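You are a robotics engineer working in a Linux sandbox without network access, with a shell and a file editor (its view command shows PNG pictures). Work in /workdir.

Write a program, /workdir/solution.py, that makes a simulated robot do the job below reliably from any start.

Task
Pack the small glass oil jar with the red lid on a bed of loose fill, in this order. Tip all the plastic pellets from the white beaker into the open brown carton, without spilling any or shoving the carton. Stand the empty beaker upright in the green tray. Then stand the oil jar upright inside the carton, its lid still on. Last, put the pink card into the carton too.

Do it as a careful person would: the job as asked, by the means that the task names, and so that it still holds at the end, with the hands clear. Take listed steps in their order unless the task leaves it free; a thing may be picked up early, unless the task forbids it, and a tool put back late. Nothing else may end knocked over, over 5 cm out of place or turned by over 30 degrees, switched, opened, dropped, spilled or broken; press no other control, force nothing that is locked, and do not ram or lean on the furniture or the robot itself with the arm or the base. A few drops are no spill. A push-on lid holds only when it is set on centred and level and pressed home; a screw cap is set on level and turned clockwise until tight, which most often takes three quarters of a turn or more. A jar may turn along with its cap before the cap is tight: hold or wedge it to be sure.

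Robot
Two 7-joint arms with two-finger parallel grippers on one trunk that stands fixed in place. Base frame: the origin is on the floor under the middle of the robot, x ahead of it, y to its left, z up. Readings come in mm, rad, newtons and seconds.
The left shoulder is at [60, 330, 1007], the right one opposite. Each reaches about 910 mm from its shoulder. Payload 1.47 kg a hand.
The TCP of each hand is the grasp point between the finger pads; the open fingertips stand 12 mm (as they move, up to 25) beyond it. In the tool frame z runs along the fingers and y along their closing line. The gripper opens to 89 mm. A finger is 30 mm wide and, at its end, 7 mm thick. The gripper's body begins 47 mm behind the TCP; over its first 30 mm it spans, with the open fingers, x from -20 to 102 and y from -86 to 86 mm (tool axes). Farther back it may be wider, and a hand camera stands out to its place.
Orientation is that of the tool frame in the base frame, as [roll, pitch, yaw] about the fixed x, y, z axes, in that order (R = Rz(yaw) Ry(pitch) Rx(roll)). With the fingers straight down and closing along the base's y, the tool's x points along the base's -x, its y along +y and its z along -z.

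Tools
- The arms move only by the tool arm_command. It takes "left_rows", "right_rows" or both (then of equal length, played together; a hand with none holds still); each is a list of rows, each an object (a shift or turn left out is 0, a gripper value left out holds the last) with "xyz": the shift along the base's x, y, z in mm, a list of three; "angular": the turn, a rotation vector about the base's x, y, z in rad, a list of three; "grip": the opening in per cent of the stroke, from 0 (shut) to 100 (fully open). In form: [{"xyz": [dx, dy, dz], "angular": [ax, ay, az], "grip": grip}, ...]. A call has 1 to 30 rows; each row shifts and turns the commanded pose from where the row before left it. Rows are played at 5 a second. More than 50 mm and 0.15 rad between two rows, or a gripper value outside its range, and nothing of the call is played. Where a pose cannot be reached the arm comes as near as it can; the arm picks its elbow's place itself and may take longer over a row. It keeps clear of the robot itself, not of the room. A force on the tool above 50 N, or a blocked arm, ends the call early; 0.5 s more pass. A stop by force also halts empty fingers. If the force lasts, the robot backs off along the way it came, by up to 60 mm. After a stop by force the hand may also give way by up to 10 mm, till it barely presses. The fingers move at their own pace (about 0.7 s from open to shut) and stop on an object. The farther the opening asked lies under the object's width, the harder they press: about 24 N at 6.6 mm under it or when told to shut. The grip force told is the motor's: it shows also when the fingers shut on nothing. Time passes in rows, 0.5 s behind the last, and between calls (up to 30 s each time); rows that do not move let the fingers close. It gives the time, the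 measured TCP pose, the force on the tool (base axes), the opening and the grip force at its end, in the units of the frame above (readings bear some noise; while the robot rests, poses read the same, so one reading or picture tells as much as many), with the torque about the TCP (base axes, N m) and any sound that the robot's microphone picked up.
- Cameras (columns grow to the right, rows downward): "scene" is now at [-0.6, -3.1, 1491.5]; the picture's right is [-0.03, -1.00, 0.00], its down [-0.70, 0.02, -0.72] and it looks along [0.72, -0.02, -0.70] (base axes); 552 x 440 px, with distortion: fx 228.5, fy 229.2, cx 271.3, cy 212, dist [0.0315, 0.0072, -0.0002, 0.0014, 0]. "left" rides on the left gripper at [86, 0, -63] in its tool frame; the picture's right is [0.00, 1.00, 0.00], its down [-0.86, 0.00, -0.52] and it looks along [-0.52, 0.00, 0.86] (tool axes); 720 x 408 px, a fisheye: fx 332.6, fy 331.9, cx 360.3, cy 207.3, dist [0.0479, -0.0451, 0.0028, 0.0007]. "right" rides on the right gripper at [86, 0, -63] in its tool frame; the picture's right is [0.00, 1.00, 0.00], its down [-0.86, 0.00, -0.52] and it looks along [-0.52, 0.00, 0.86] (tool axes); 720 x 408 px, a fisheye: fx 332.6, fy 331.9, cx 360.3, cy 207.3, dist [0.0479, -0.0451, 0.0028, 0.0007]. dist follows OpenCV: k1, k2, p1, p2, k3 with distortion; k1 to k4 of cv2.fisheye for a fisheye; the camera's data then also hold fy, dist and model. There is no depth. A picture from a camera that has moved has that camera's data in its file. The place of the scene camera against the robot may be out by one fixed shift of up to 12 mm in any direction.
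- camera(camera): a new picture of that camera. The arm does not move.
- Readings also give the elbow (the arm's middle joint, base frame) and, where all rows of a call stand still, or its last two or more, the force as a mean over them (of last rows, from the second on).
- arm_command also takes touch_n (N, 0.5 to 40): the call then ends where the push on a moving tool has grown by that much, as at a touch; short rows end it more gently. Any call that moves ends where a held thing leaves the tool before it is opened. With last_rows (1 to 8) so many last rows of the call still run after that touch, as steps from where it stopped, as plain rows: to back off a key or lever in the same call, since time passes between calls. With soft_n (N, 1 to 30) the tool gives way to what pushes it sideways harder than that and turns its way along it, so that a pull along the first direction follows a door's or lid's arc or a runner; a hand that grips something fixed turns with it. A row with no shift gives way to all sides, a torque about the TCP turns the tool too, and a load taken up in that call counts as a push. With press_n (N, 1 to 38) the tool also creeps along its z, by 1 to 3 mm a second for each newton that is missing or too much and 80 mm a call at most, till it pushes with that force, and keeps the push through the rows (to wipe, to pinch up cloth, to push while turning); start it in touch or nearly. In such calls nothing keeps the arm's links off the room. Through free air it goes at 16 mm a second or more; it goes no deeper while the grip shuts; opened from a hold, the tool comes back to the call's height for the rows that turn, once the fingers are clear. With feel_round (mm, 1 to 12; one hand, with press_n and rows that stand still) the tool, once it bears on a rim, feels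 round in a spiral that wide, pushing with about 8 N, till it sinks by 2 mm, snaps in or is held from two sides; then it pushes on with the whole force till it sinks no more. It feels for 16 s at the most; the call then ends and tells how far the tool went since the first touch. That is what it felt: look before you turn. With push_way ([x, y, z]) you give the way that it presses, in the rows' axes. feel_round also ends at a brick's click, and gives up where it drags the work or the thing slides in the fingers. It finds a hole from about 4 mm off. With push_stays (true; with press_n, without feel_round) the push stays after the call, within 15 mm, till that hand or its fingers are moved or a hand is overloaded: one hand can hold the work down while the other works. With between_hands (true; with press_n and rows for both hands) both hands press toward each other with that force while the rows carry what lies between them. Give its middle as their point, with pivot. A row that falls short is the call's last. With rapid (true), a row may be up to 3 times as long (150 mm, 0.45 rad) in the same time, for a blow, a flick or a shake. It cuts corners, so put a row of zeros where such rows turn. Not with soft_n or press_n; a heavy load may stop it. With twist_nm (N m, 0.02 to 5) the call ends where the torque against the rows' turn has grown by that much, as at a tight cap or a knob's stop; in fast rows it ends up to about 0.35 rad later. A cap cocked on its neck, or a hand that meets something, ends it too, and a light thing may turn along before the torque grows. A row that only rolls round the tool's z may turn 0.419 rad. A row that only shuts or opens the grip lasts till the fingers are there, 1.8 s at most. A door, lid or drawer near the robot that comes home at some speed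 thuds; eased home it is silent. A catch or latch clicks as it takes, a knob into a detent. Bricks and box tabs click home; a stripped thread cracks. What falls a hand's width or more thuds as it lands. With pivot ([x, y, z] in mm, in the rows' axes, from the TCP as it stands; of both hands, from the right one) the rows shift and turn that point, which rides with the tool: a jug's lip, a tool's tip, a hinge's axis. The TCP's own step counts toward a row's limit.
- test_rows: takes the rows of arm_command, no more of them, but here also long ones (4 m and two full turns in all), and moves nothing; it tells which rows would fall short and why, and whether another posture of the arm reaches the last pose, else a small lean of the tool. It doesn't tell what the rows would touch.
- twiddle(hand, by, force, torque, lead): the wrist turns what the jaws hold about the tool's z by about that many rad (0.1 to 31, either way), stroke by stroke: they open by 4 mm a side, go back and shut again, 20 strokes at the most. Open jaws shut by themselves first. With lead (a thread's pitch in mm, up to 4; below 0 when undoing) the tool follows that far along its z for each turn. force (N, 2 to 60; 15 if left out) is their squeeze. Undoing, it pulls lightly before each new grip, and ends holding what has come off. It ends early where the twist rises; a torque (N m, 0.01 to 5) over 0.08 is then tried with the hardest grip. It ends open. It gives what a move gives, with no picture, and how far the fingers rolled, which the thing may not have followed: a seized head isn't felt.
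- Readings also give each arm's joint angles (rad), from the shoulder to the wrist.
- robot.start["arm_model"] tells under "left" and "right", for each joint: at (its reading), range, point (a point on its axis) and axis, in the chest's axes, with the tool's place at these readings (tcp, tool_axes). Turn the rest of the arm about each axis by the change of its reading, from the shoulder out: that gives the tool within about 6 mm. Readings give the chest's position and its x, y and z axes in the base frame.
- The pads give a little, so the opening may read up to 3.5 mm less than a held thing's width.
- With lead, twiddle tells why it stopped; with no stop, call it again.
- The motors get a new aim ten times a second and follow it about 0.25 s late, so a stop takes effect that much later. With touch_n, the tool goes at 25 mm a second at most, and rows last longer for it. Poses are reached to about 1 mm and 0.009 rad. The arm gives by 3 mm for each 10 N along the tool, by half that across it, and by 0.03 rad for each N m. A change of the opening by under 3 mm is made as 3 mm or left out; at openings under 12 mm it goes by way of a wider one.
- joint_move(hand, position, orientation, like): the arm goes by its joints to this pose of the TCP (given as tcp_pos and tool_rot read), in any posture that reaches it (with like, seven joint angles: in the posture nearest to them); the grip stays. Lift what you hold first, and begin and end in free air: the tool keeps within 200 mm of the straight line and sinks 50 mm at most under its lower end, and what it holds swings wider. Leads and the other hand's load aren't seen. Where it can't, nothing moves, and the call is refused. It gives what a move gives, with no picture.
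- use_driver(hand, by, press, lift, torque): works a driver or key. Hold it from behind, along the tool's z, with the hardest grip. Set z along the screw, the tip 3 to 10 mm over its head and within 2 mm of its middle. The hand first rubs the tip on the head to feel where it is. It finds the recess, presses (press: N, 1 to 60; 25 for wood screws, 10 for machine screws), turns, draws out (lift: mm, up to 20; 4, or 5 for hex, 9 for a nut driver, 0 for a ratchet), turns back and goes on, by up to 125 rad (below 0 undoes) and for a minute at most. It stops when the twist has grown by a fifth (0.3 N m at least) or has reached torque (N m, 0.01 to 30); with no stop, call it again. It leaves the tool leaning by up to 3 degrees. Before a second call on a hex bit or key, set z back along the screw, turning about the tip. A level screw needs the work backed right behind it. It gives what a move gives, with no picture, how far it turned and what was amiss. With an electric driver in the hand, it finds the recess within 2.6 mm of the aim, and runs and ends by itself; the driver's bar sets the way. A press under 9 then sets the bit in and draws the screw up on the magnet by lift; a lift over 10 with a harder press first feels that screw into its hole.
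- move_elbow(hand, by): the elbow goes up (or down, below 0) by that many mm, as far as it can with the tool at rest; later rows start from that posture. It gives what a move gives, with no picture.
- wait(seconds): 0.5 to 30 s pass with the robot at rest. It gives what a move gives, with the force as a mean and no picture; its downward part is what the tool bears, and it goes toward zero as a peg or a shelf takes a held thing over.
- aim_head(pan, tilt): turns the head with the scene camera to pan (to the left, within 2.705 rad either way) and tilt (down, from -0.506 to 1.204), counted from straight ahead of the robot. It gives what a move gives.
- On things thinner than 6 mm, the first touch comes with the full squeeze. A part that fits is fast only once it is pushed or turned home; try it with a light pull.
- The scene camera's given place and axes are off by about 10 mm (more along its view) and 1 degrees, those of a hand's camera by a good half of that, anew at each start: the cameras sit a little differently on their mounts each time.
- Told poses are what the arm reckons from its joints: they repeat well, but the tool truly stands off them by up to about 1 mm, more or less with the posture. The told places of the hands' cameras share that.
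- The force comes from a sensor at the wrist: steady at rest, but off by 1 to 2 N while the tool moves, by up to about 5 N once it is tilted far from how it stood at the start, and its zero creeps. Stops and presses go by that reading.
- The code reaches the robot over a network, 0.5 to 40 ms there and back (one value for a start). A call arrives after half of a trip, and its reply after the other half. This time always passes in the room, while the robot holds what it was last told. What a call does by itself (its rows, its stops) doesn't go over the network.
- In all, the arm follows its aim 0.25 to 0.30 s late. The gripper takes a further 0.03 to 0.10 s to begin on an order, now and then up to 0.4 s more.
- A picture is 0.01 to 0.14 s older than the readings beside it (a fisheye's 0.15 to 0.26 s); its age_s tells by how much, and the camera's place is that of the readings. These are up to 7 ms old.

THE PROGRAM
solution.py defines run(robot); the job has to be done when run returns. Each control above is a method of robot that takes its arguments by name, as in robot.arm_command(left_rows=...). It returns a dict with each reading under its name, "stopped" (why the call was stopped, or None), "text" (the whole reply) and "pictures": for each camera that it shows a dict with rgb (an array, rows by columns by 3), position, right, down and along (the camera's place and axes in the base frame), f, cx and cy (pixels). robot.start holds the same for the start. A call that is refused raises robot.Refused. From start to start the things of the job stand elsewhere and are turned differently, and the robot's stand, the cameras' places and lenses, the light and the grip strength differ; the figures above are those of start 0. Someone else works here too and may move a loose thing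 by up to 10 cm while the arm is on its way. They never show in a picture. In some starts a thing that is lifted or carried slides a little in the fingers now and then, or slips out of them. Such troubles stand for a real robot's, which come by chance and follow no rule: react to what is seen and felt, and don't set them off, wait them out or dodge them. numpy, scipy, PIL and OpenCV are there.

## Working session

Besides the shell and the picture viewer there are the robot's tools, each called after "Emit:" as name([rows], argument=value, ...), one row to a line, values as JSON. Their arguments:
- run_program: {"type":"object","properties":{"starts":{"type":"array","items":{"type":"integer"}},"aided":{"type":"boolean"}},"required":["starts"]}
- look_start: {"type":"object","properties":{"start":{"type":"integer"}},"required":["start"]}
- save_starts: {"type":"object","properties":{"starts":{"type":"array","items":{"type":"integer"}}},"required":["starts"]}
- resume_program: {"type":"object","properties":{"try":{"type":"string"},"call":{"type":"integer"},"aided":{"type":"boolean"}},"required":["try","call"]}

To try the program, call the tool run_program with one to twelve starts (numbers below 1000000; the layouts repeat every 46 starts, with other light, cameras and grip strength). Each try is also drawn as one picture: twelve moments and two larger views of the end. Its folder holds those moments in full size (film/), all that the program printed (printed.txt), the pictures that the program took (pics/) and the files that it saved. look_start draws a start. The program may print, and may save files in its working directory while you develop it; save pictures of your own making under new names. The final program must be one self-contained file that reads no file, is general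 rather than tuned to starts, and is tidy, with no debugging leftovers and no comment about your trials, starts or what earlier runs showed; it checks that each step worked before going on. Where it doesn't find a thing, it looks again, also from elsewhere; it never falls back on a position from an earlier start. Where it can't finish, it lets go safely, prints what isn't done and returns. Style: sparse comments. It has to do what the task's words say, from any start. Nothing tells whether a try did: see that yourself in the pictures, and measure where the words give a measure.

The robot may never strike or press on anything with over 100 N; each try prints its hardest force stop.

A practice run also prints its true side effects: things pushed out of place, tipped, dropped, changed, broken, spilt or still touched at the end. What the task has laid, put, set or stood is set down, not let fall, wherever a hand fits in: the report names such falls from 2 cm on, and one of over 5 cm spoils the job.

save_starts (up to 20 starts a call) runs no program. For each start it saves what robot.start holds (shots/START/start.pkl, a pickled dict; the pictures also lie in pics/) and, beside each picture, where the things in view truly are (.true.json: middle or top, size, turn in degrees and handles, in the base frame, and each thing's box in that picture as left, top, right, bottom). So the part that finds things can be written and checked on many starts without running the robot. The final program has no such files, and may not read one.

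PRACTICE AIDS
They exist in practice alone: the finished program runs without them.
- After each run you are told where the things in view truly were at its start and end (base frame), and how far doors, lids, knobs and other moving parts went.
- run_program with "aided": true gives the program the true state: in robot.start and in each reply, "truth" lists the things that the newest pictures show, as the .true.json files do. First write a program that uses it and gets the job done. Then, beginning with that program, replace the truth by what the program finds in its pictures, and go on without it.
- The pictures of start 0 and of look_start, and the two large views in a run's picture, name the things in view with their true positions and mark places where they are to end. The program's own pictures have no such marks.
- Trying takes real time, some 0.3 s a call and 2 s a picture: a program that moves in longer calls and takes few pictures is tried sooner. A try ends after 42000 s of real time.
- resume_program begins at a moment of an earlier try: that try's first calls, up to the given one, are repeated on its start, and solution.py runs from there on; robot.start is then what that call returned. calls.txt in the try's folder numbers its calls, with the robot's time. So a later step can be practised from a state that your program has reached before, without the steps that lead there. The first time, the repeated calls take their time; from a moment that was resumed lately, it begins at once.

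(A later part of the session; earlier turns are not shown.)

```bash
cd /workdir && sed -n 1,520p solution.py
```

```text
"""Pour the pellets into the carton, stand the beaker in the tray, pack the jar and the card."""
from contextlib import suppress
from dataclasses import dataclass, replace
from itertools import product

import cv2
import numpy as np
from scipy.ndimage import gaussian_filter1d, maximum_filter1d
from scipy.optimize import least_squares
from scipy.spatial.transform import Rotation

# Sizes of the bench and the things, in mm.
BENCH_Z = 720.0
CARTON = np.array([280.0, 200.0, 120.0])
TRAY = np.array([240.0, 170.0, 35.0])
CARD = np.array([127.0, 76.0, 1.5])
FLOOR = 4.0
BEAKER_R, BEAKER_H, RIM_R = 44.0, 130.0, 43.2
JAR_R, JAR_H, LID_R, LID_H = 28.0, 133.0, 25.5, 8.0

# The edges of a finger that its hand's camera sees, in tool axes; y counts from the pad.
FINGER_EDGES = [((15.25, 7.3, -6), (15.25, 7.3, 8)), ((15.25, 6.6, 9.7), (15.25, 3.8, 9.7)),
                ((10, 0.36, 10.85), (-11, 0.36, 10.85)), ((-15.47, 0.36, 8.8), (-15.47, 0.36, -18)),
                ((7.61, 14.03, -24), (7.61, 14.03, -11))]

UP = np.array([0.0, 0.0, 1.0])
DEG = np.pi / 180


class Trouble(Exception):
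    """A step did not go as planned."""


def heading(yaw):
    yaw = np.asarray(yaw, float)
    return np.stack([np.cos(yaw), np.sin(yaw), 0 * yaw], -1)


def turn(vector):
    return Rotation.from_rotvec(vector).as_matrix()


def turn_between(first, second):
    return Rotation.from_matrix(second @ np.swapaxes(first, -1, -2)).as_rotvec()


def level(point, z):
    point = np.array(point, float)
    point[..., 2] = z
    return point


def norm(vector):
    return np.linalg.norm(vector, axis=-1)


def wrap(angle, period=2 * np.pi):
    return (angle + period / 2) % period - period / 2


@dataclass
class Place:
    """Where a thing stands: the middle of its foot and the heading of its long side."""
    pos: np.ndarray
    yaw: float = 0.0
    doubt: float = 0.0

    def local(self, points):
        return (points - self.pos) @ turn(UP * self.yaw)

    def world(self, points):
        return np.asarray(points, float) @ turn(UP * self.yaw).T + self.pos


def apart(first, second):
    return norm(first.pos - second.pos) + 100 * abs(wrap(first.yaw - second.yaw, np.pi))


# ---------------------------------------------------------------- seeing

class View:
    """One picture with its camera's geometry and white-balanced colours."""

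    def __init__(self, picture, white=None):
        self.rgb = picture["rgb"]
        self.fisheye = picture["model"] == "fisheye"
        self.dist = np.array(picture["dist"], float)
        self.K = np.array([[picture["f"], 0, picture["cx"]], [0, picture["fy"], picture["cy"]], [0, 0, 1]])
        self.told_pos = np.array(picture["position"], float)
        axes = np.stack([picture["right"], picture["down"], picture["along"]], 1)
        self.told_axes = Rotation.from_matrix(axes).as_matrix()
        self.mount(np.zeros(6))
        smooth = cv2.GaussianBlur(self.rgb.astype(np.float32), (0, 0), 0.9) + 3
        self.white = np.median(smooth[smooth.min(2) > 25], 0) if white is None else white
        log = np.log(smooth / self.white)
        self.red, self.blue = log[..., 0] - log[..., 1], log[..., 2] - log[..., 1]
        self.light = np.log((smooth / self.white).mean(2))

    def mount(self, error):
        """Apply the camera's mounting error: a shift and a turn in its own axes."""
        self.pos = self.told_pos + self.told_axes @ error[:3]
        self.axes = self.told_axes @ turn(error[3:])

    def pixels(self, points):
        x, y, z = np.moveaxis((points - self.pos) @ self.axes, -1, 0)
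        k = self.dist
        if self.fisheye:
            off = np.hypot(x, y) + 1e-9
            angle = np.arctan2(off, z)
            gain = angle * np.polyval([k[3], k[2], k[1], k[0], 1], angle ** 2) / off
            u, v, seen = x * gain, y * gain, angle < 1.03
        else:
            a, b = x / np.maximum(z, 1), y / np.maximum(z, 1)
            rr = a * a + b * b
            gain = np.polyval([k[4], k[1], k[0], 1], rr)
            u = a * gain + 2 * k[2] * a * b + k[3] * (rr + 2 * a * a)
            v = b * gain + 2 * k[3] * a * b + k[2] * (rr + 2 * b * b)
            seen = z > 1
        uv = np.stack([u * self.K[0, 0] + self.K[0, 2], v * self.K[1, 1] + self.K[1, 2]], -1)
        return np.where(seen[..., None], uv, -1e3)

    def normals(self, points, ways):
        """The picture's unit normals to lines that run these ways through these points."""
        along = self.pixels(points + 0.2 * ways) - self.pixels(points)
        return along[:, ::-1] * (-1, 1) / (norm(along)[:, None] + 1e-9)

    def on_plane(self, uv, z):
        undistort = cv2.fisheye.undistortPoints if self.fisheye else cv2.undistortPoints
        flat = undistort(np.asarray(uv, float).reshape(-1, 1, 2), self.K, self.dist).reshape(-1, 2)
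        rays = np.c_[flat, np.ones(len(flat))] @ self.axes.T
        return self.pos + rays * (z - self.pos[2]) / np.minimum(rays[:, 2:], -0.02)

    def read(self, image, uv):
        """Values of an image at pixel places; NaN outside it."""
        uv = uv.astype(np.float32)
        return cv2.remap(image.astype(np.float32), uv[..., 0], uv[..., 1], cv2.INTER_LINEAR,
                         borderMode=cv2.BORDER_CONSTANT, borderValue=np.nan)

    def sample(self, image, points):
        return self.read(image, self.pixels(points))

    def grain(self, point):
        """The size of a pixel at that point, in mm."""
        return norm(point - self.pos) / self.K[0, 0]

    def mask(self, colour):
        red, blue = self.red, self.blue
        if colour == "pink":
            found = (red > 0.2) & (red < 0.65) & (blue > np.maximum(0.1, red / 4)) & (blue < red + 0.02)
            found &= self.light > -0.6
        elif colour == "green":
            found = (red < -0.3) & (blue < -0.12) & (blue > red)
        elif colour == "red":
            found = (red > 0.62) & (abs(blue) < 0.28)
        else:
            found = (red > 0.1) & (red < 0.55) & (blue < -0.16) & (blue > -0.3 - 1.2 * red)
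        found = cv2.morphologyEx(found.astype(np.uint8), cv2.MORPH_OPEN, np.ones((3, 3)))
        return cv2.morphologyEx(found, cv2.MORPH_CLOSE, np.ones((3, 3)))


def calibrate(view, light, pos, rot, width):
    """A hand camera's mounting error, from where it shows the open fingers; None if they don't show well."""
    runs = [np.linspace(*ends, 11) for ends in np.array(FINGER_EDGES) + (0, width / 2, 0)]
    edge = np.vstack([run * (1, side, 1) for side in (1, -1) for run in runs]) @ rot.T + pos
    way = np.vstack([np.gradient(run, axis=0) * (side, 1, side) for side in (1, -1) for run in runs]) @ rot.T
    view.mount(np.zeros(6))
    outward = view.normals(edge, way)
    ticks = np.arange(-15, 15.1, 1.25)
    shifts = np.stack(np.meshgrid(ticks, ticks, 2 * ticks), -1).reshape(-1, 3)
    uv = view.pixels(edge - (shifts @ view.axes.T)[:, None])
    rise = view.read(light, uv + 2.5 * outward) - view.read(light, uv - 2.5 * outward)
    usual = np.array([5, 5, 10, 0.008, 0.008, 0.008])
    best, most = None, 0.55
    for shift in shifts[np.argsort(-np.tanh(np.nan_to_num(rise) / 0.3).mean(1))[:6]]:
        error = np.r_[shift, 0, 0, 0]
        for span in (5, 3, 2):
            view.mount(error)
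            lines = view.pixels(edge)[:, None] + outward[:, None] * np.arange(-span, span + 0.01, 0.1)[:, None]
            outer, inner = (np.exp(view.read(light, lines + side * outward[:, None])) for side in (1, -1))
            rise = gaussian_filter1d(np.nan_to_num(outer - inner), 5, axis=1, mode="nearest")
            peak = rise.argmax(1)
            good = (rise.max(1) > 0.04) & (peak % (rise.shape[1] - 1) > 0)
            seen = lines[np.arange(len(peak)), peak]

            def misfit(u):
                view.mount(u)
                return np.r_[((view.pixels(edge) - seen) * outward).sum(1)[good], u / usual]

            fit = least_squares(misfit, error, x_scale=usual, loss="cauchy", f_scale=0.7, max_nfev=15)
            error = fit.x
        agreeing = np.exp(-fit.fun[:-6] ** 2).sum() / len(edge)
        if agreeing > most:
            best, most = error, agreeing
    return best


def grid(place, xs, ys):
    x, y = np.meshgrid(xs, ys, indexing="ij")
    return place.world(np.stack([x, y, 0 * x], -1))


def slab(length, width, z, cut=0.0):
    """The corners of a level rectangle, cut off by so much."""
    corners = [(length / 2 - a, width / 2 - b) for a, b in ((cut, 0), (0, cut))][:1 + (cut > 0)]
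    return np.array([(i * x, j * y, z) for x, y in corners for i in (-1, 1) for j in (-1, 1)])


def circle(radius, count, z=0.0):
    return heading(np.arange(count) * 2 * np.pi / count) * radius + UP * z


SOLIDS = {
    "carton": ("brown", np.vstack([slab(*CARTON[:2], 0), slab(*CARTON)])),
    "tray": ("green", np.vstack([slab(*(TRAY[:2] - 8), 0, 6), slab(*TRAY, 6)])),
    "card": ("pink", slab(*CARD)),
    "jar": ("red", np.vstack([circle(LID_R, 16, JAR_H - LID_H), circle(LID_R, 16, JAR_H - 1.5),
                              circle(LID_R - 1, 16, JAR_H)])),
}


def outline(view, points, z):
    """The outline that these points show to the camera, cast on a level plane."""
    cast = view.pos + (points - view.pos) * ((z - view.pos[2]) / (points[:, 2:] - view.pos[2]))
    return cast[cv2.convexHull(cast[:, :2].astype(np.float32), returnPoints=False).ravel(), :2]


def outside(polygon, points):
    edges = np.roll(polygon, -1, 0) - polygon
    normals = edges[:, ::-1] * (1, -1) / norm(edges)[:, None]
    return (points @ normals.T - (polygon * normals).sum(1)).max(1)


def find_solid(view, name, allowed, foot=BENCH_Z, least=0.6):
    """Fit a thing's outline to the patches of its colour; None unless enough of the outline shows."""
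    colour, shape = SOLIDS[name]
    z = foot + shape[:, 2].mean()
    contours, _ = cv2.findContours(view.mask(colour), cv2.RETR_EXTERNAL, cv2.CHAIN_APPROX_NONE)
    best, best_share = None, least
    for contour in sorted(contours, key=len, reverse=True)[:12]:
        edge = view.on_plane(contour[::1 + len(contour) // 400, 0], z)
        middle = level(edge.mean(0), foot)
        if len(edge) < 15 or not allowed(middle):
            continue
        expected = cv2.contourArea(outline(view, shape + middle, z).astype(np.float32))
        if not 0.35 < cv2.contourArea(edge[:, :2].astype(np.float32)) / expected < 1.5:
            continue
        slant = norm(edge - view.pos) / (view.pos[2] - z)
        grain = view.grain(edge) * np.sqrt(slant)

        def misfit(u):
            off = outside(outline(view, Place(level(u, foot), u[2]).world(shape), z), edge[:, :2]) / grain + 0.5
            return np.where(off > 0, off / np.sqrt(1 + abs(off) / 4), off / np.sqrt(1 + off ** 2 / 3))

        yaws = [0.0] if name == "jar" else np.arange(6) * 30 * DEG
        fits = [least_squares(misfit, level(middle, yaw), x_scale=(1, 1, 0.01), max_nfev=40) for yaw in yaws]
        u = min(fits, key=lambda fit: fit.cost).x
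        place = Place(level(u, foot), 0.0 if name == "jar" else wrap(u[2], np.pi))
        polygon = outline(view, place.world(shape), z)
        closed = np.vstack([polygon, polygon[:1]])
        run = np.r_[0, np.cumsum(norm(np.diff(closed, axis=0)))]
        marks = np.stack([np.interp(np.linspace(0, run[-1], 100), run, c) for c in closed.T], 1)
        gaps = norm(marks[:, None] - edge[None, :, :2])
        slack = np.ptp(shape[:, 0]) * max(0.015, 3 / (view.pos[2] - z))
        share = np.mean((gaps < 2 * grain + np.maximum(slack, slant)).any(1))
        if share > best_share and allowed(place.pos):
            best, best_share = place, share
    return best


def lid_sag(view, foot):
    """How far the lid shows below its place on a jar whose foot is here."""
    red, sags, scores = view.mask("red") * 2.0 - 1, np.arange(0, 70, 2), []
    for sag in sags:
        corners = view.pixels(SOLIDS["jar"][1] + foot - UP * sag).astype(np.int32)
        patch = cv2.fillConvexPoly(np.zeros(red.shape, np.uint8), cv2.convexHull(corners), 1)
        scores.append(red[patch > 0].sum())
    return sags[np.argmax(scores)]


def find_fallen_jar(view, near):
    """An olive body with a red end: the point of its axis in the lid, heading for the foot; None if there is none."""
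    olive = (view.blue < -0.1) & (view.red < 0.03) & (view.red > -0.3)
    along, across = np.arange(25, 125, 4), np.arange(-42, 43, 4)
    weights = np.where(abs(across) < JAR_R, 1 / 14, -1 / 8)
    best, most = None, 0.4
    for lid in view.on_plane(cv2.connectedComponentsWithStats(view.mask("red"))[3], BENCH_Z + JAR_R)[1:]:
        if norm((lid - near)[:2]) < 350:
            for yaw in np.arange(0, 360, 2) * DEG:
                score = np.nan_to_num(view.sample(olive, grid(Place(lid, yaw), along, across))).mean(0) @ weights
                if score > most:
                    best, most = Place(lid, yaw), score
    return best


def bare(view, spots):
    """Which of these spots of the bench show as plain as most of it, with nothing lying there."""
    light = view.sample(view.light, spots[:, None] + np.vstack([circle(r, 2 * r) for r in range(3, 36, 3)]))
    return np.all(abs(light - np.nanmedian(light)) < 0.42, 1)


def find_rim(view, middle, span, allowed):
    """Search a level square about that point for the beaker's bright rim."""
    grain = view.grain(middle)
    step = max(1.0, 0.6 * grain)
    gap = max(4.0, 2.4 * grain)
    pad = int((RIM_R + gap) / step) + 2
    count = int(span / step)
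    ticks = np.arange(-count - pad, count + pad + 1) * step
    points = grid(Place(middle), ticks, ticks)
    light = view.sample(view.light, points)

    def shifted(offset):
        i, j = np.rint(offset[:2] / step).astype(int) + pad
        return light[i:i + 2 * count + 1, j:j + 2 * count + 1]

    score = 0
    for way in circle(1, 40):
        ridge = shifted(way * RIM_R) - np.maximum(shifted(way * (RIM_R - gap)), shifted(way * (RIM_R + gap)))
        score = score + np.nan_to_num(np.clip(ridge, -0.06, 0.1)) / 40
    points = points[pad:-pad, pad:-pad]
    score = np.where(allowed(points), score, -1)
    return points.reshape(-1, 3)[score.argmax()], score.max()


def fit_rim(view, middle, reach=5.0):
    """Refine the middle of a level rim in all three directions; None if too little of it shows."""
    ways, height = circle(1, 90), middle[2]
    for span in (reach, 2.5, 2.0):
        ring = middle + RIM_R * ways
        uv = view.pixels(ring)
        normal = view.normals(ring, np.cross(UP, ways))
        scale = max(1.0, 1.0 / view.grain(middle))
        ticks = np.arange(-(span + 4) * scale, (span + 4) * scale + 0.01, 0.5)
        lines = view.read(view.light, uv[:, None] + normal[:, None] * ticks[:, None])
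        lines = gaussian_filter1d(lines, scale, axis=1)
        gap = int(6 * scale)
        ridge = np.nan_to_num(lines[:, gap:-gap] - np.maximum(lines[:, :-2 * gap], lines[:, 2 * gap:]), nan=-1)
        good = ridge.max(1) > 0.03
        if good.mean() < 0.45:
            return None
        seen = (uv + normal * ticks[gap + ridge.argmax(1), None])[good]

        def misfit(u):
            off = ((view.pixels(u + RIM_R * ways[good]) - seen) * normal[good]).sum(1) / scale
            return np.r_[off, (u[2] - height) / 0.7]

        fit = least_squares(misfit, middle, loss="cauchy", f_scale=0.6, max_nfev=25)
        middle = fit.x
    return middle if np.sum(abs(fit.fun) < 1) > 0.5 * len(ways) else None


def pellets_show(view, foot, yaw):
    """Whether there are round bright spots on the beaker's floor, in the part that is seen along this heading."""
    ticks = np.arange(-40, 40.1, 0.5)
    light = view.sample(np.log(view.rgb.mean(2) + 8), grid(Place(foot + UP * 10, yaw), ticks, ticks))
    light = cv2.GaussianBlur(np.nan_to_num(light, nan=np.nanmedian(light)), (0, 0), 4)
    (xx, xy), (_, yy) = (np.gradient(slope) for slope in np.gradient(light))
    roundness = -(xx + yy) / 2 - np.hypot((xx - yy) / 2, xy)
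    x, y = np.meshgrid(ticks, ticks, indexing="ij")
    return roundness[(np.hypot(x, y) < 31) & (x > -8)].max() > 0.008


def edge_scores(view, lines, along, across):
    """For each line and each offset from it, how clearly the picture steps from dark grey to light grey there."""
    tint = cv2.GaussianBlur(np.hypot(view.red, view.blue), (0, 0), 1.0)
    gap = max(1, round(1.5 * view.grain(lines[0].pos) / (across[1] - across[0])))
    scores = []
    for line in lines:
        light, colour = (view.sample(image, grid(line, along, across)) for image in (view.light, tint))
        inner, outer = light[:, 2 * gap:], light[:, :-2 * gap]
        grey = (colour[:, 2 * gap:] < 0.18) & (colour[:, :-2 * gap] < 0.25)
        rise = np.where(grey, np.tanh((inner - outer) / 0.3) * np.exp(inner / 2), 0)
        scores.append(np.pad(rise.sum(0) / np.maximum(grey.sum(0), len(along) / 2), gap))
    return np.maximum(0, 0.8 * maximum_filter1d(scores, 5, axis=1) + 0.2 * np.array(scores))


def find_edge(views, line, along, across, tilt=0.0):
    """The bench top's edge that these views agree on, near a line with the top on its left; None if none shows."""
    lines = [Place(line.pos, line.yaw + angle * DEG) for angle in np.arange(-tilt, tilt + 0.1, 0.25)]
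    scores = np.mean([np.sqrt(edge_scores(view, lines, along, across)) for view in views], 0) ** 2
    i, j = np.unravel_index(scores.argmax(), scores.shape)
    return Place(lines[i].world([0, across[j], 0]), lines[i].yaw) if scores[i, j] > 0.15 else None


def find_bench(view):
    """Roughly the bench's near corner; its x runs along the front edge and its y along the pillar's side."""
    ahead, across = Place(np.array([500.0, -150.0, BENCH_Z]), -45 * DEG), np.arange(-200, 200, 2)
    front = find_edge([view], ahead, np.arange(-250, 450, 6), across, 15)
    if not front:
        return None
    side = find_edge([view], Place(front.world([-320, 0, 0]), front.yaw - np.pi / 2), np.arange(-300, -10, 4), across)
    return side and Place(side.pos, front.yaw)

# ---------------------------------------------------------------- planning

@dataclass
class Key:
    """A pose of the tool on a path, and what may come close on the way to it."""
    pos: np.ndarray
    rot: np.ndarray
    width: float = 89.0
    load: np.ndarray = None
    skip: tuple = ()
    touching: bool = False
    step: float = 20.0


@dataclass
class Route:
    keys: list
    cost: float = 0.0


def tool(yaw, pitch, roll=0.0):
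    """A tool heading so, pitched down so; at roll 0 the camera is on top and the jaws close level."""
    flat = np.array([[0.0, 0, 1], [0, -1, 0], [1, 0, 0]])
    return turn(UP * yaw) @ turn([0, pitch, 0]) @ flat @ turn(UP * roll)


def tip_length(width):
    """How far the fingertips stand beyond the TCP at this opening."""
    return np.sqrt(55 ** 2 - (width / 2 - 8.6) ** 2) - 30


def hand_balls(width, touching):
    """Balls (x, y, z, radius) that cover the hand, in its own axes."""
    half, tip = width / 2, tip_length(width)
    pairs = [(0, half + 12, tip - 41, 16), (0, half + 26, tip - 61, 16), (0, half / 2 + 30, -74, 19),
             (0, 19, -73, 25), (0, 14, -102, 40)]
    if not touching:
        pairs += [(x, half + 4, tip - back, 7) for x in (-8, 8) for back in (6, 20)]
    singles = [(84, 0, -68, 23), (70, 0, -100, 14), (56, 0, -128, 14), (-22, 0, -120, 31), (0, 0, -137, 45),
               (0, 0, -177, 44), (0, 0, -217, 46), (0, 0, -257, 48)]
    return np.array([(x, side * y, z, r) for x, y, z, r in pairs for side in (-1, 1)] + singles, float)


def box(place, size, hollow=False):
    """The distance from an upright box that stands at this place, or from its walls alone."""
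    def distance(points):
        local = place.local(points)
        over = abs(local[..., :2]) - np.asarray(size[:2]) / 2
        flat = norm(np.maximum(over, 0)) + np.minimum(over.max(-1), 0)
        return prism(abs(flat + 3) - 3 if hollow else flat, local[..., 2] - size[2])
    return distance


def post(foot, radius, height):
    return lambda points: prism(norm(points[..., :2] - foot[:2]) - radius, points[..., 2] - foot[2] - height)


def cloud(balls):
    return lambda points: np.min([norm(points - ball[:3]) - ball[3] for ball in balls], 0)


def prism(flat, above):
    return np.hypot(np.maximum(flat, 0), np.maximum(above, 0)) + np.minimum(np.maximum(flat, above), 0)


class Arm:
    """The kinematics of one arm, worked for many postures at once."""

    def __init__(self, start, hand):
        model = start["arm_model"][hand]
        chest, origin = np.array(start["chest axes"]).T, np.array(start["chest position"])
        self.at = np.array(model["at"])
        self.low, self.high = np.array(model["range"]).T
        self.points = np.array(model["point"]) @ chest.T + origin
        self.axes = np.array(model["axis"]) @ chest.T
        self.axes /= norm(self.axes)[:, None]
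        self.cross = np.cross(np.eye(3), self.axes[:, None])
        self.tcp = chest @ model["tcp"] + origin
        self.rot = Rotation.from_matrix(chest @ np.array(model["tool_axes"]).T).as_matrix()
        self.outward = np.sign((self.points[4] - self.points[3]) @ self.axes[4])

    def links(self, q):
        rot, shift = np.tile(np.eye(3), (len(q), 1, 1)), np.zeros((len(q), 3))
        points, axes = [], []
        for point, axis, cross, angle in zip(self.points, self.axes, self.cross, (q - self.at).T[..., None, None]):
            points.append(rot @ point + shift)
            axes.append(rot @ axis)
            rot = rot @ (np.eye(3) + np.sin(angle) * cross + (1 - np.cos(angle)) * (cross @ cross))
            shift = points[-1] - rot @ point
        return rot @ self.tcp + shift, rot @ self.rot, np.stack(points, 1), np.stack(axes, 1)

    def solve(self, q, pos, rot, rounds):
        """Go to the poses by the least joint motion, as the arm does; also tells which were reached."""
        for left in range(rounds, -1, -1):
            now_pos, now_rot, points, axes = self.links(q)
            error = np.c_[(pos - now_pos) / 300, turn_between(now_rot, rot)]
            if not left:
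                return q, norm(error) < 0.004
            rates = np.concatenate([np.cross(axes, now_pos[:, None] - points) / 300, axes], 2)
            damping = (1e-4 + 0.02 * norm(error) ** 2)[:, None, None] * np.eye(6)
            step = (rates @ np.linalg.solve(rates.swapaxes(1, 2) @ rates + damping, error[..., None]))[..., 0]
            q = np.clip(q + step / np.maximum(1, norm(step) / 0.8)[:, None], self.low, self.high)

    def balls(self, q, key):
        pos, rot, points, axes = self.links(q)
        own = hand_balls(key.width, key.touching)
        own = own if key.load is None else np.vstack([own, key.load])
        wrist, back, side = points[:, 5], -self.outward * axes[:, 4], axes[:, 5]
        arm = [(wrist - 12 * side, 52), (wrist + 55 * side, 48), (wrist + 55 * side + 70 * back, 45)]
        arm += [(wrist + length * back, 55) for length in (140, 210, 280)] + [(points[:, 3], 105)]
        centres = np.concatenate([pos[:, None] + own[:, :3] @ rot.swapaxes(1, 2), np.stack([c for c, _ in arm], 1)], 1)
        return centres, np.r_[own[:, 3], [radius for _, radius in arm]]

    def gaps(self, q, key, room):
        """For each posture, the gap to each part of the room."""
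        centres, radii = self.balls(q, key)
        return np.stack([(room[name](centres) - radii).min(1) for name in room if name not in key.skip], 1)

    def elbow_rise(self, q):
        """The cosine of the elbow's swivel from its highest place; the arm keeps it above zero."""
        points = self.links(q)[2]
        reach = points[:, 5] - points[:, 1]
        normal, flat = np.cross(reach, points[:, 3] - points[:, 1]), np.cross(reach, UP)
        return (normal * flat).sum(1) / (norm(normal) * norm(flat) + 1e-9)

    def strain(self, q, key, room):
        """How near postures come to the joints' limits, a stretched or sunken elbow and the room; 1 is too near."""
```

```bash
cd /workdir && sed -n 520,1060p solution.py
```

```text
        """How near postures come to the joints' limits, a stretched or sunken elbow and the room; 1 is too near."""
        margin = np.minimum(np.minimum(q - self.low, self.high - q).min(1), q[:, 5] + 0.05)
        elbow = np.maximum((0.9 - q[:, 3]) / 0.38, (0.6 - self.elbow_rise(q)) / 0.45)
        return np.c_[(0.5 - margin) / 0.33, elbow, (28 - self.gaps(q, key, room)) / 26]

    def trace(self, q, routes, room, borne=-np.inf):
        """Follow each posture's route; gives the end postures and the costs, infinite where it fails.

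        On the way to the first key, strains up to those already borne do not bar the route.
        """
        q, worst, alive = q.copy(), np.zeros((len(q), 4)), np.ones(len(q), bool)
        costs = np.array([route.cost for route in routes], float)
        for index, key in enumerate(routes[0].keys):
            pos, rot, _, _ = self.links(q)
            shift = np.array([route.keys[index].pos for route in routes]) - pos
            spin = turn_between(rot, np.array([route.keys[index].rot for route in routes]))
            count = np.ceil(np.maximum(norm(shift) / 30, norm(spin) / 0.15) + 1e-6)
            for step in range(1, int(count.max()) + 1):
                now = alive & (count >= step)
                if now.any():
                    part = (step / count[now])[:, None]
                    aim = pos[now] + shift[now] * part, turn(spin[now] * part) @ rot[now]
                    new, reached = self.solve(q[now], *aim, 2)
                    rush = (abs(new - q[now]).max(1) - 0.2) / 0.25
                    strain = self.strain(new, key, room)
                    if not index:
                        strain = np.where(strain < borne + 0.05, np.minimum(strain, 0.9), strain)
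                    worst[now] = np.maximum(worst[now], np.c_[strain[:, :2], strain[:, 2:].max(1), rush])
                    costs[now] += 0.03 * norm(new - q[now])
                    q[now] = new
                    alive[now] = reached & (worst[now].max(1) < 1)
        return q, np.where(alive, worst ** 2 @ (1, 1, 3, 1) + costs, np.inf)

    def plan(self, stages, room, now, free, rng):
        """Choose one route of each stage, and if free, maybe a new posture to begin in; None if there is no way."""
        beam = [(0.0, None, now, [route]) for route in stages[0]]
        if free and beam:
            routes = stages[0] * int(np.clip(1500 // len(beam), 8, 100))
            seeds = rng.uniform((-2.2, -1.5, -2.4, 0.8, -2.6, 0.2, -2.6), (2.6, 1.5, 2.4, 2.7, 2.6, 2.4, 2.6),
                                (len(routes), 7))
            seeds[:len(beam)] = now
            starts, reached = self.solve(seeds, np.array([route.keys[0].pos for route in routes]),
                                         np.array([route.keys[0].rot for route in routes]), 16)
            beam += [(0.15 + 0.06 * norm(q - now), q, q, [route])
                     for q, route, ok in zip(starts, routes, reached) if ok]
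        for index, stage in enumerate(stages):
            if index:
                beam = [(cost, start, q, done + [route]) for cost, start, q, done in beam for route in stage]
            if not beam:
                return None
            borne = -np.inf if index else self.strain(now[None], stage[0].keys[0], room)
            ends, costs = self.trace(np.array([b[2] for b in beam]), [b[3][-1] for b in beam], room, borne)
            ranked = sorted(((b[0] + cost, b[1], q, b[3]) for b, q, cost in zip(beam, ends, costs) if cost < np.inf),
                            key=lambda b: b[0])
            beam = []
            for entry in ranked:
                if len(beam) < 36 and all(norm(entry[2] - kept[2]) > 0.4 for kept in beam):
                    beam.append(entry)
        return beam[0] if beam else None

    def swing(self, start, goal, key, room, rng):
        """Postures to pass, joint by joint, from one posture to another through free air; none if there is no way.

        A load stays over the bench if it can.
        """
        part = np.linspace(0, 1, 24)[:, None]
        least = min(25, self.gaps(np.array([start, goal]), key, room).min() - 3)
        searches = [(spread, 30) for spread in (0.0, 0.3, 0.6) if key.load is not None]
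        for spread, leeway in searches + [(spread, np.inf) for spread in (0.0, 0.3, 0.6, 1.0, 1.4)]:
            count = 250 if spread else 1
            vias = start + (goal - start) * np.tile([[0.3], [0.7]], (count, 1, 1))
            if spread:
                vias += rng.normal(0, spread, (count, 1, 7)) + rng.normal(0, spread / 3, (count, 2, 7))
                vias = np.clip(vias, self.low + 0.3, self.high - 0.3)
                vias[..., 5] = np.maximum(vias[..., 5], 0.3)
            ends = np.concatenate([np.tile(start, (count, 1, 1)), vias, np.tile(goal, (count, 1, 1))], 1)
            paths = (ends[:, :-1, None] + np.diff(ends, axis=1)[:, :, None] * part).reshape(-1, 7)
            gaps = self.gaps(paths, key, room).reshape(count, -1)
            rises = self.elbow_rise(paths).reshape(count, -1)
            fit = (gaps.min(1) > least) & (rises.min(1) > min(0.25, rises[0, 0] - 0.05, rises[0, -1] - 0.05))
            overhangs = room["bench"](level(self.links(paths)[0], 0)).reshape(count, -1)
            fit &= overhangs.max(1) < max(0, *overhangs[0, [0, -1]]) + leeway
            lengths = np.where(fit, norm(np.diff(ends, axis=1)).sum(1), np.inf)
            if fit.any():
                return list(ends[lengths.argmin(), 1:]) if spread else [goal]
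        return []


# ---------------------------------------------------------------- moving and looking

THINGS = ("carton", "tray", "beaker", "jar", "card")
OTHER = {"left": "right", "right": "left"}
SIDE = {"left": 1, "right": -1}
CAMERA = np.array([86.0, 0.0, -63.0])
LOOKOUTS = [(320, 380, 1210), (430, 220, 1230), (470, 400, 1130), (300, 150, 1290)]


class Body:
    """The robot's arms and cameras, and what is known of the room."""

    def __init__(self, robot):
        self.robot = robot
        self.state = dict(robot.start)
        self.rng = np.random.default_rng(1)
        self.arms = {hand: Arm(robot.start, hand) for hand in OTHER}
        self.aims = {hand: self.pose(hand) for hand in OTHER}
        self.white = {hand: View(robot.start["pictures"][hand]).white for hand in OTHER}
        self.mounts = {hand: np.zeros(6) for hand in OTHER}
        self.finger_shots = {hand: [] for hand in OTHER}
        self.held = dict.fromkeys(OTHER)
        self.exits = {hand: [] for hand in OTHER}
        self.bench = None
        self.things = {}
        self.variety = 0.0
        self.leeway = 60.0

    def call(self, control, **arguments):
        try:
            reply = getattr(self.robot, control)(**arguments)
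        except self.robot.Refused as refusal:
            raise Trouble(f"{control} was refused: {refusal}")
        self.state.update(reply)
        if any(word in (reply.get("stopped") or "") for word in ("blocked", "limit")):
            self.leeway += 10
        return reply

    def pose(self, hand):
        rot = Rotation.from_euler("xyz", self.state[hand + "_tool_rot"]).as_matrix()
        return np.array(self.state[hand + "_tcp_pos"]), rot

    def posture(self, hand):
        return np.array(self.state[hand + "_joint angles"])

    def width(self, hand):
        return self.state[hand + "_gripper_width"]

    def room(self, hand):
        """Everything that this arm must keep off, by name."""
        bench, extra = self.bench, 2 * self.leeway
        room = {
            "bench": box(Place(level(bench.world([1500, 600, 0]), 0), bench.yaw), (3000, 1200, BENCH_Z)),
            "pillar": box(Place(level(bench.world([-320, 850, 0]), 0), bench.yaw), (600 + extra, 600 + extra, 3000)),
            "plug": box(Place(bench.world([-5, 618, 0]), bench.yaw), (44, 46, 165)),
            "basket": box(Place(bench.world([795, 447, 0]), bench.yaw + 9 * DEG), (400, 320, 105)),
            "plate": box(Place(np.zeros(3)), (330, 960, 742)),
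            "mast": post(np.array([-40.0, 0, 0]), 70, 1600),
            "shoulder": post(level(self.arms[hand].points[0], 0), 62, 1010),
        }
        other = OTHER[hand]
        arm, posture = self.arms[other], self.posture(other)[None]
        centres, radii = arm.balls(posture, Key(*self.pose(other)))
        upper = np.linspace(arm.points[0], arm.links(posture)[2][0, 3], 4)[:3]
        room["other arm"] = cloud(np.r_[np.c_[centres[0], radii + 25][radii >= 23], np.c_[upper, np.full(3, 100)]])
        room["other shoulder"] = post(level(arm.points[0], 0), 95, 1010)
        for name, place in self.things.items():
            if name == "carton" or name == "tray":
                room[name] = box(place, CARTON if name == "carton" else TRAY, hollow=True)
            elif name != "card" and name not in self.held.values():
                room[name] = post(place.pos, *((BEAKER_R, BEAKER_H) if name == "beaker" else (JAR_R, JAR_H)))
        return room

    def plan(self, hand, stages, free=True):
        if self.variety:
            shuffled = [replace(route, cost=route.cost + self.rng.uniform(0, self.variety)) for route in stages[0]]
            stages = [shuffled, *stages[1:]]
        return self.arms[hand].plan(stages, self.room(hand), self.posture(hand), free, self.rng)

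    def cost(self, hand, routes):
        return (self.plan(hand, [routes]) or [np.inf])[0]

    def begin(self, hand, stages, free=True):
        """Plan the stages, go to where the first begins and give the keys of its route."""
        for _ in range(4):
            best = self.plan(hand, stages, free)
            if not best:
                continue
            _, posture, _, routes = best
            keys = routes[0].keys
            if posture is None:
                self.move(hand, keys[:1])
                return keys
            if self.transfer(hand, posture, keys[0]):
                return keys
        self.give_up(f"the {hand} arm finds no clear way")

    def give_up(self, why):
        """End a step for want of a way; the next try may pass closer to the pillar."""
        self.leeway = max(0.0, self.leeway - 6)
        raise Trouble(why)

    def transfer(self, hand, goal, key):
        """Swing the arm into another posture through free air; gives whether it got there."""
        key = Key(key.pos, key.rot, max(key.width, self.width(hand)), key.load)
        stops = self.arms[hand].swing(self.posture(hand), goal, key, self.room(hand), self.rng)
        return bool(stops) and all(self.hop(hand, self.posture(hand), stop) for stop in stops)

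    def hop(self, hand, start, goal):
        """Turn the joints evenly from one posture to another, in parts if the way is long, bent or refused."""
        pos, rot, _, _ = self.arms[hand].links(np.linspace(start, goal, 9))
        bend, length = pos - np.linspace(pos[0], pos[-1], 9), norm(goal - start)
        if length < 1.25 and norm(bend).max() < 50 and bend[:, 2].min() > -20:
            try:
                reply = self.call("joint_move", hand=hand, position=pos[-1].tolist(), like=goal.tolist(),
                                  orientation=Rotation.from_matrix(rot[-1]).as_euler("xyz").tolist())
            except Trouble:
                if length < 0.3:
                    return False
            else:
                self.aims[hand] = self.pose(hand) if reply["stopped"] else (pos[-1], rot[-1])
                if reply["stopped"]:
                    raise Trouble(reply["stopped"])
                return abs(self.posture(hand) - goal).max() < 0.5
        stops = np.linspace(start, goal, max(3, 2 + int(length / 1.2)))
        return all(self.hop(hand, *pair) for pair in zip(stops, stops[1:]))

    def move(self, hand, keys, step=32.0, swivel=0.12, **options):
        """Go straight from key to key. Gives whether a touch that was asked for ended the move."""
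        pos, rot = self.aims[hand]
        steps = []
        for key in keys:
            change = np.r_[key.pos - pos, turn_between(rot, key.rot)]
            count = int(np.ceil(max(norm(change[:3]) / step, norm(change[3:]) / swivel, 1)))
            steps += [change / count] * count
            pos, rot = key.pos, key.rot
        if step > 12:
            steps = [steps[0] / 3, steps[0] * 2 / 3] + steps[1:]
            steps = steps[:-1] + [steps[-1] * 2 / 3, steps[-1] / 3]
        rows = [{"xyz": change[:3].tolist(), "angular": change[3:].tolist()} for change in steps]
        for first in range(0, len(rows), 30):
            stopped = self.call("arm_command", **{hand + "_rows": rows[first:first + 30]}, **options)["stopped"]
            if stopped:
                self.aims[hand] = self.pose(hand)
                if "touch_n" in options and "as much as was asked" in stopped:
                    return True
                raise Trouble(stopped)
        now_pos, now_rot = self.pose(hand)
        astray = norm(now_pos - pos) > 6 or norm(turn_between(now_rot, rot)) > 0.06
        self.aims[hand] = (now_pos, now_rot) if astray else (pos, rot)
        if astray:
            self.leeway += 10 * (norm(self.state[hand + "_force"]) > 10)
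            raise Trouble(f"the {hand} hand fell short")
        return False

    def shift(self, hand, by, **options):
        pos, rot = self.aims[hand]
        return self.move(hand, [Key(pos + by, rot)], **options)

    def grip(self, hand, width):
        """Drive the jaws toward this opening and give the opening that results."""
        self.call("arm_command", **{hand + "_rows": [{"grip": min(100.0, width / 0.888)}, {}]})
        return self.width(hand)

    def leave(self, hand):
        """Take the way out that was noted on the way in."""
        while self.exits[hand]:
            key = self.exits[hand].pop()
            self.move(hand, [key], step=key.step, swivel=min(0.12, key.step / 100))

    def develop(self, hand, picture):
        view = View(picture, self.white[hand])
        shots = self.finger_shots[hand]
        if self.width(hand) > 88 and len(shots) < 5 and not self.exits[hand]:
            shots.append(view.light)
            error = calibrate(view, np.mean(shots, 0), *self.pose(hand), self.width(hand))
            self.mounts[hand] = self.mounts[hand] if error is None else error
        view.mount(self.mounts[hand])
        return view

    def look(self, hand):
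        self.call("wait", seconds=0.5)
        return self.develop(hand, self.call("camera", camera=hand)["pictures"][hand])

    def find(self, view, name, anywhere):
        """Where the picture shows a thing on the bench, near its last place unless anywhere will do; else None."""
        last = self.things.get(name)
        foot = last.pos[2] if last else BENCH_Z
        middle, span = (last.pos, 160) if last and not anywhere else (level(self.bench.world([450, 300, 0]), foot), 600)

        def allowed(points):
            x, y, _ = np.moveaxis(self.bench.local(points), -1, 0)
            reach = np.min([norm((points - arm.points[0])[..., :2]) for arm in self.arms.values()], 0)
            return (x > -20) & (y > -40) & (y < 750) & (reach < 1020) & (norm((points - middle)[..., :2]) < span)

        if name != "beaker":
            return find_solid(view, name, allowed, foot)
        rim, score = find_rim(view, middle + UP * BEAKER_H, min(span, 450), allowed)
        rim = fit_rim(view, rim) if score > 0.015 else None
        return None if rim is None else Place(level(rim, foot))

    def notice(self, view, names=THINGS, anywhere=False):
        """Update the places of the things that a picture shows, and give their names."""
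        seen = []
        for name in names:
            place = None if name in self.held.values() else self.find(view, name, anywhere)
            if place:
                place.doubt = 1.5 + 0.012 * norm(place.pos - view.pos) ** 2 / max(view.pos[2] - place.pos[2], 50)
                last = self.things.get(name, place)
                if place.doubt < 1.3 * last.doubt or apart(place, last) > 2 * place.doubt:
                    self.things[name] = place
                seen.append(name)
        return seen

    def see(self, name, hand):
        """A thing's place, confirmed by a new picture from this hand."""
        if name not in self.notice(self.look(hand)):
            raise Trouble(f"the {name} is not where it was")
        return self.things[name]

    def headings(self, hand, point, reach, step):
        """Headings to both sides of the one that leads from this hand's shoulder to the point."""
        way = point - self.arms[hand].points[0]
        return np.arctan2(way[1], way[0]) + np.arange(-reach, reach + 1, step) * DEG

    def look_down(self, hand, point, height):
        """Take a picture from straight above a point; gives it and the names of the things it shows."""
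        routes = []
        for yaw in self.headings(hand, point, 90, 30):
            for roll, pitch in ((0, 52), (np.pi, 122)):
                rot = tool(yaw, pitch * DEG, roll)
                routes.append(Route([Key(point + UP * height - rot @ CAMERA, rot)]))
        self.begin(hand, [routes])
        view = self.look(hand)
        return view, self.notice(view)

    def stand_by(self, hand, target, lookout=0):
        """Hold a hand high on its own side, with its camera facing the target."""
        routes = []
        for back in (0, 60, 120):
            eye = np.array(LOOKOUTS[lookout]) * (1, SIDE[hand], 1) + np.array([-0.5, 0.5 * SIDE[hand], 0.7]) * back
            sight = target - eye
            pitch = np.arctan2(-sight[2], norm(sight[:2])) + 35 * DEG
            rot = tool(np.arctan2(sight[1], sight[0]), pitch, np.pi)
            routes.append(Route([Key(eye - rot @ CAMERA, rot)], back / 200))
        self.begin(hand, [routes])

    def search(self, name, hands):
        """A thing's present place, seen by these hands from where they are or else from other lookouts."""
        if any(name in self.notice(self.look(hand)) for hand in hands):
            return self.things[name]
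        last = self.things.get(name)
        for lookout in (1, 2, 3, 0):
            for hand in hands:
                target = last.pos if last else self.bench.world([400 - 200 * SIDE[hand], 250 + 150 * SIDE[hand], 0])
                try:
                    self.stand_by(hand, target, lookout)
                except Trouble:
                    continue
                found = self.notice(self.look(hand), [name], anywhere=True)
                self.stand_by(hand, target)
                if found:
                    return self.things[name]
        raise Trouble(f"the {name} is nowhere to be seen")


# ---------------------------------------------------------------- the job

POURER, PACKER = "right", "left"
MISHAPS, TRIES = (Trouble, ValueError), 7

# The beaker is held from the side, this high above its foot and with the tool dipping so.
BEAKER_HOLD, BEAKER_DIP = 72.0, 12 * DEG
BEAKER_BALLS = np.vstack([np.c_[circle(33, 8, 119), np.full(8, 12)], np.c_[circle(28, 8, 11), np.full(8, 12)],
                          [(0, 0, 44, 41), (0, 0, 86, 43)]])
# Tilt and height of the lip while pouring, and how far ahead of the lip the pellets settle.
POUR_ARC, POUR_THROW = [(0, 1010), (35, 968), (70, 917), (90, 892), (132, 870)], 60.0
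JAR_HOLD, FALLEN_HOLD = 99.0, 76.0
JAR_BALLS = np.array([(0, 0, z, 30) for z in (26, 55, 84)], float)
# Where a fallen jar may be put on the bench, counted from its first place.
JAR_SPOTS = np.vstack([np.zeros(3)] + [circle(36 * ring, 6 * ring) for ring in range(1, 6)])
# The card is slid until its middle lies this far inside the bench's edge, held this deep and let go at this opening.
CARD_REST, CARD_DEPTH, LAY_WIDTH = 12.0, 31.0, 22.0
# The openings at which the jaws hold each thing.
HOLDS = {"beaker": (74.0, 88.5), "jar": (42.0, 60.0), "fallen jar": (42.0, 60.0), "card": (0.7, 6.0)}


@dataclass
class Pinch(Route):
    """A way to take the card: its reach, span, roll and skew, how far to draw it out for a deeper hold,
    and then its far edge and its bulk in the tool's axes."""
    kind: tuple = ()
    draw: float = 0.0
    far: np.ndarray = None
    load: np.ndarray = None


def carried(balls, hold, rot):
    """Balls about a thing's foot, as seen from a tool that holds it so high."""
    return np.c_[(balls[:, :3] - UP * hold) @ rot, balls[:, 3]]


BEAKER_LOAD = carried(BEAKER_BALLS + (2, 0, 0, 0), BEAKER_HOLD, tool(0, BEAKER_DIP))


class Job(Body):
    def __init__(self, robot):
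        super().__init__(robot)
        self.origins = {}
        self.poured = False
        self.bed = None
        self.jar_grasp = None
        self.jar_home = None
        self.bare = norm(JAR_SPOTS) == 0
        self.jar_seat = None
        self.rightings = []
        self.pinch = None
        self.lay_costs = {}

    def survey(self):
        """Find the bench and all five things."""
        self.bench = self.bench or find_bench(View(self.robot.start["pictures"]["scene"]))
        for pan, tilt in product((0.0, -0.35, 0.35), (0.8, 0.6)):
            if not self.bench:
                self.call("aim_head", pan=pan, tilt=tilt)
                self.bench = find_bench(View(self.call("camera", camera="scene")["pictures"]["scene"]))
        if not self.bench:
            raise Trouble("the bench is not to be seen")
        for hand in OTHER:
            self.notice(self.look(hand))
        front = Place(self.bench.world([400, 0, 0]), self.bench.yaw)
        front = self.trace_edge(POURER, front, 320, [400, 200, 0], 8)
        self.bench = Place(front.world([-400, 0, 0]), front.yaw)
        side = Place(self.bench.world([0, 260, 0]), front.yaw - np.pi / 2)
        side = self.trace_edge(PACKER, side, 430, [200, 250, 0], 0)
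        self.bench, self.leeway = Place(side.world([260, 0, 0]), front.yaw), 12.0
        for name in THINGS:
            if name not in self.things:
                self.search(name, list(OTHER))
        self.jar_home = self.things["jar"].pos

    def trace_edge(self, hand, line, height, target, tilt):
        """Measure an edge of the bench from above and from this hand's lookout."""
        above, _ = self.look_down(hand, line.world([0, 50, 0]), height)
        self.stand_by(hand, self.bench.world(target))
        aslant = self.look(hand)
        self.notice(aslant)
        edge = find_edge([above, aslant], line, np.arange(-290, 270, 4), np.arange(-90, 90, 1.0), tilt)
        if not edge:
            raise Trouble("the bench's edge does not show")
        return edge

    # Taking and putting

    def approach(self, hand, name, stages):
        """Bring the open hand around a thing, looking on the way and following the thing if it was moved."""
        for _ in range(4):
            planned = self.things[name].pos
            keys = self.begin(hand, stages())
            drift = self.see(name, hand).pos - planned
            if norm(drift) < 10:
                break
        for last, key in zip(keys, keys[1:-1]):
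            if last is not keys[0]:
                drift = self.see(name, hand).pos - planned
            if norm(drift) > 14:
                raise Trouble(f"the {name} was moved")
            self.exits[hand].append(replace(last, pos=last.pos + drift))
            self.move(hand, [self.exits[hand][-1], replace(key, pos=key.pos + drift)], step=16)
        return keys[-1]

    def holds(self, hand, name):
        return HOLDS[name][0] < self.width(hand) < HOLDS[name][1] and self.state[hand + "_grasp_force"] > 3

    def sag(self, hand):
        """How far a held jar has slid down in the fingers."""
        return lid_sag(self.look(hand), self.pose(hand)[0] - UP * JAR_HOLD) if self.held[hand] == "jar" else 0

    def clasp(self, hand, name, squeeze):
        opening = self.width(hand)
        self.grip(hand, squeeze)
        if not self.holds(hand, name):
            self.grip(hand, opening)
            raise Trouble(f"the jaws missed the {name}")

    def lift(self, hand, name, squeeze, top):
        """Shut the jaws on a thing, raise it to the key's height and check that it came along."""
        opening = self.width(hand)
        self.clasp(hand, name, squeeze)
        pos, rot = self.aims[hand]
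        top = replace(top, pos=level(pos, top.pos[2]))
        self.origins[hand] = (opening, [top, Key(pos, rot)] + self.exits[hand][::-1])
        self.held[hand], self.exits[hand] = name, [top]
        self.move(hand, [Key(pos + UP * 12, rot)], step=4)
        self.leave(hand)
        if not self.holds(hand, name):
            raise Trouble(f"the {name} slipped out")

    def take(self, hand, name, stages, squeeze):
        self.grip(hand, 89)
        if self.search(name, [hand, OTHER[hand]]).doubt > 15:
            self.look_down(hand, self.things[name].pos, 420)
        self.lift(hand, name, squeeze, self.approach(hand, name, stages))

    def hover(self, hand, name, stages, free):
        """Go over the carton or the tray, and follow it if it was moved meanwhile."""
        for _ in range(4):
            planned = self.things[name]
            keys = self.begin(hand, stages(), free)
            now = self.search(name, [OTHER[hand]])
            if apart(now, planned) < max(8, 1.5 * now.doubt):
                return keys
        raise Trouble(f"the {name} does not keep its place")

    def lower(self, hand, z, force):
        """Go down until the held thing touches, which is to come with the TCP near this height."""
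        name, z = self.held[hand], z + self.sag(hand)
        if not self.holds(hand, name):
            raise Trouble(f"the {name} slipped out")
        pos, rot = self.aims[hand]
        self.exits[hand] = [Key(pos, rot)]
        self.move(hand, [Key(level(pos, z + 42), rot)], step=16)
        for _ in range(3):
            height = self.aims[hand][0][2]
            if not self.move(hand, [Key(level(pos, z - 30), rot)], step=1.8, touch_n=force):
                raise Trouble(f"nothing was felt under the {name}")
            if self.aims[hand][0][2] < z + 12 or height - self.aims[hand][0][2] < 2.5:
                break
        if self.aims[hand][0][2] > z + 26:
            raise Trouble(f"the {name} meets something too high up")

    def release(self, hand, opening, keys):
        """Open the jaws and withdraw along the keys, of which the first is where the hand was to be."""
        offset = self.aims[hand][0] - keys[0].pos
        if offset[2] < -3:
            offset[2] = 0
        else:
            keys = keys[1:]
        self.grip(hand, opening)
        self.held[hand] = None
        self.exits[hand] = [replace(key, pos=key.pos + offset) for key in keys[::-1]]
        self.leave(hand)

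    def put_back(self, hand):
        """Set what the hand holds down where it came from."""
        name, (opening, keys) = self.held[hand], self.origins[hand]
        self.begin(hand, [[Route(keys[:1])]], name == "card")
        if name == "card":
            self.move(hand, [replace(keys[1], pos=keys[1].pos + UP * 30)], step=16)
            self.move(hand, keys[1:2], step=2, touch_n=3)
        else:
            self.lower(hand, keys[1].pos[2], 3)
        self.release(hand, opening, keys[1:])
```

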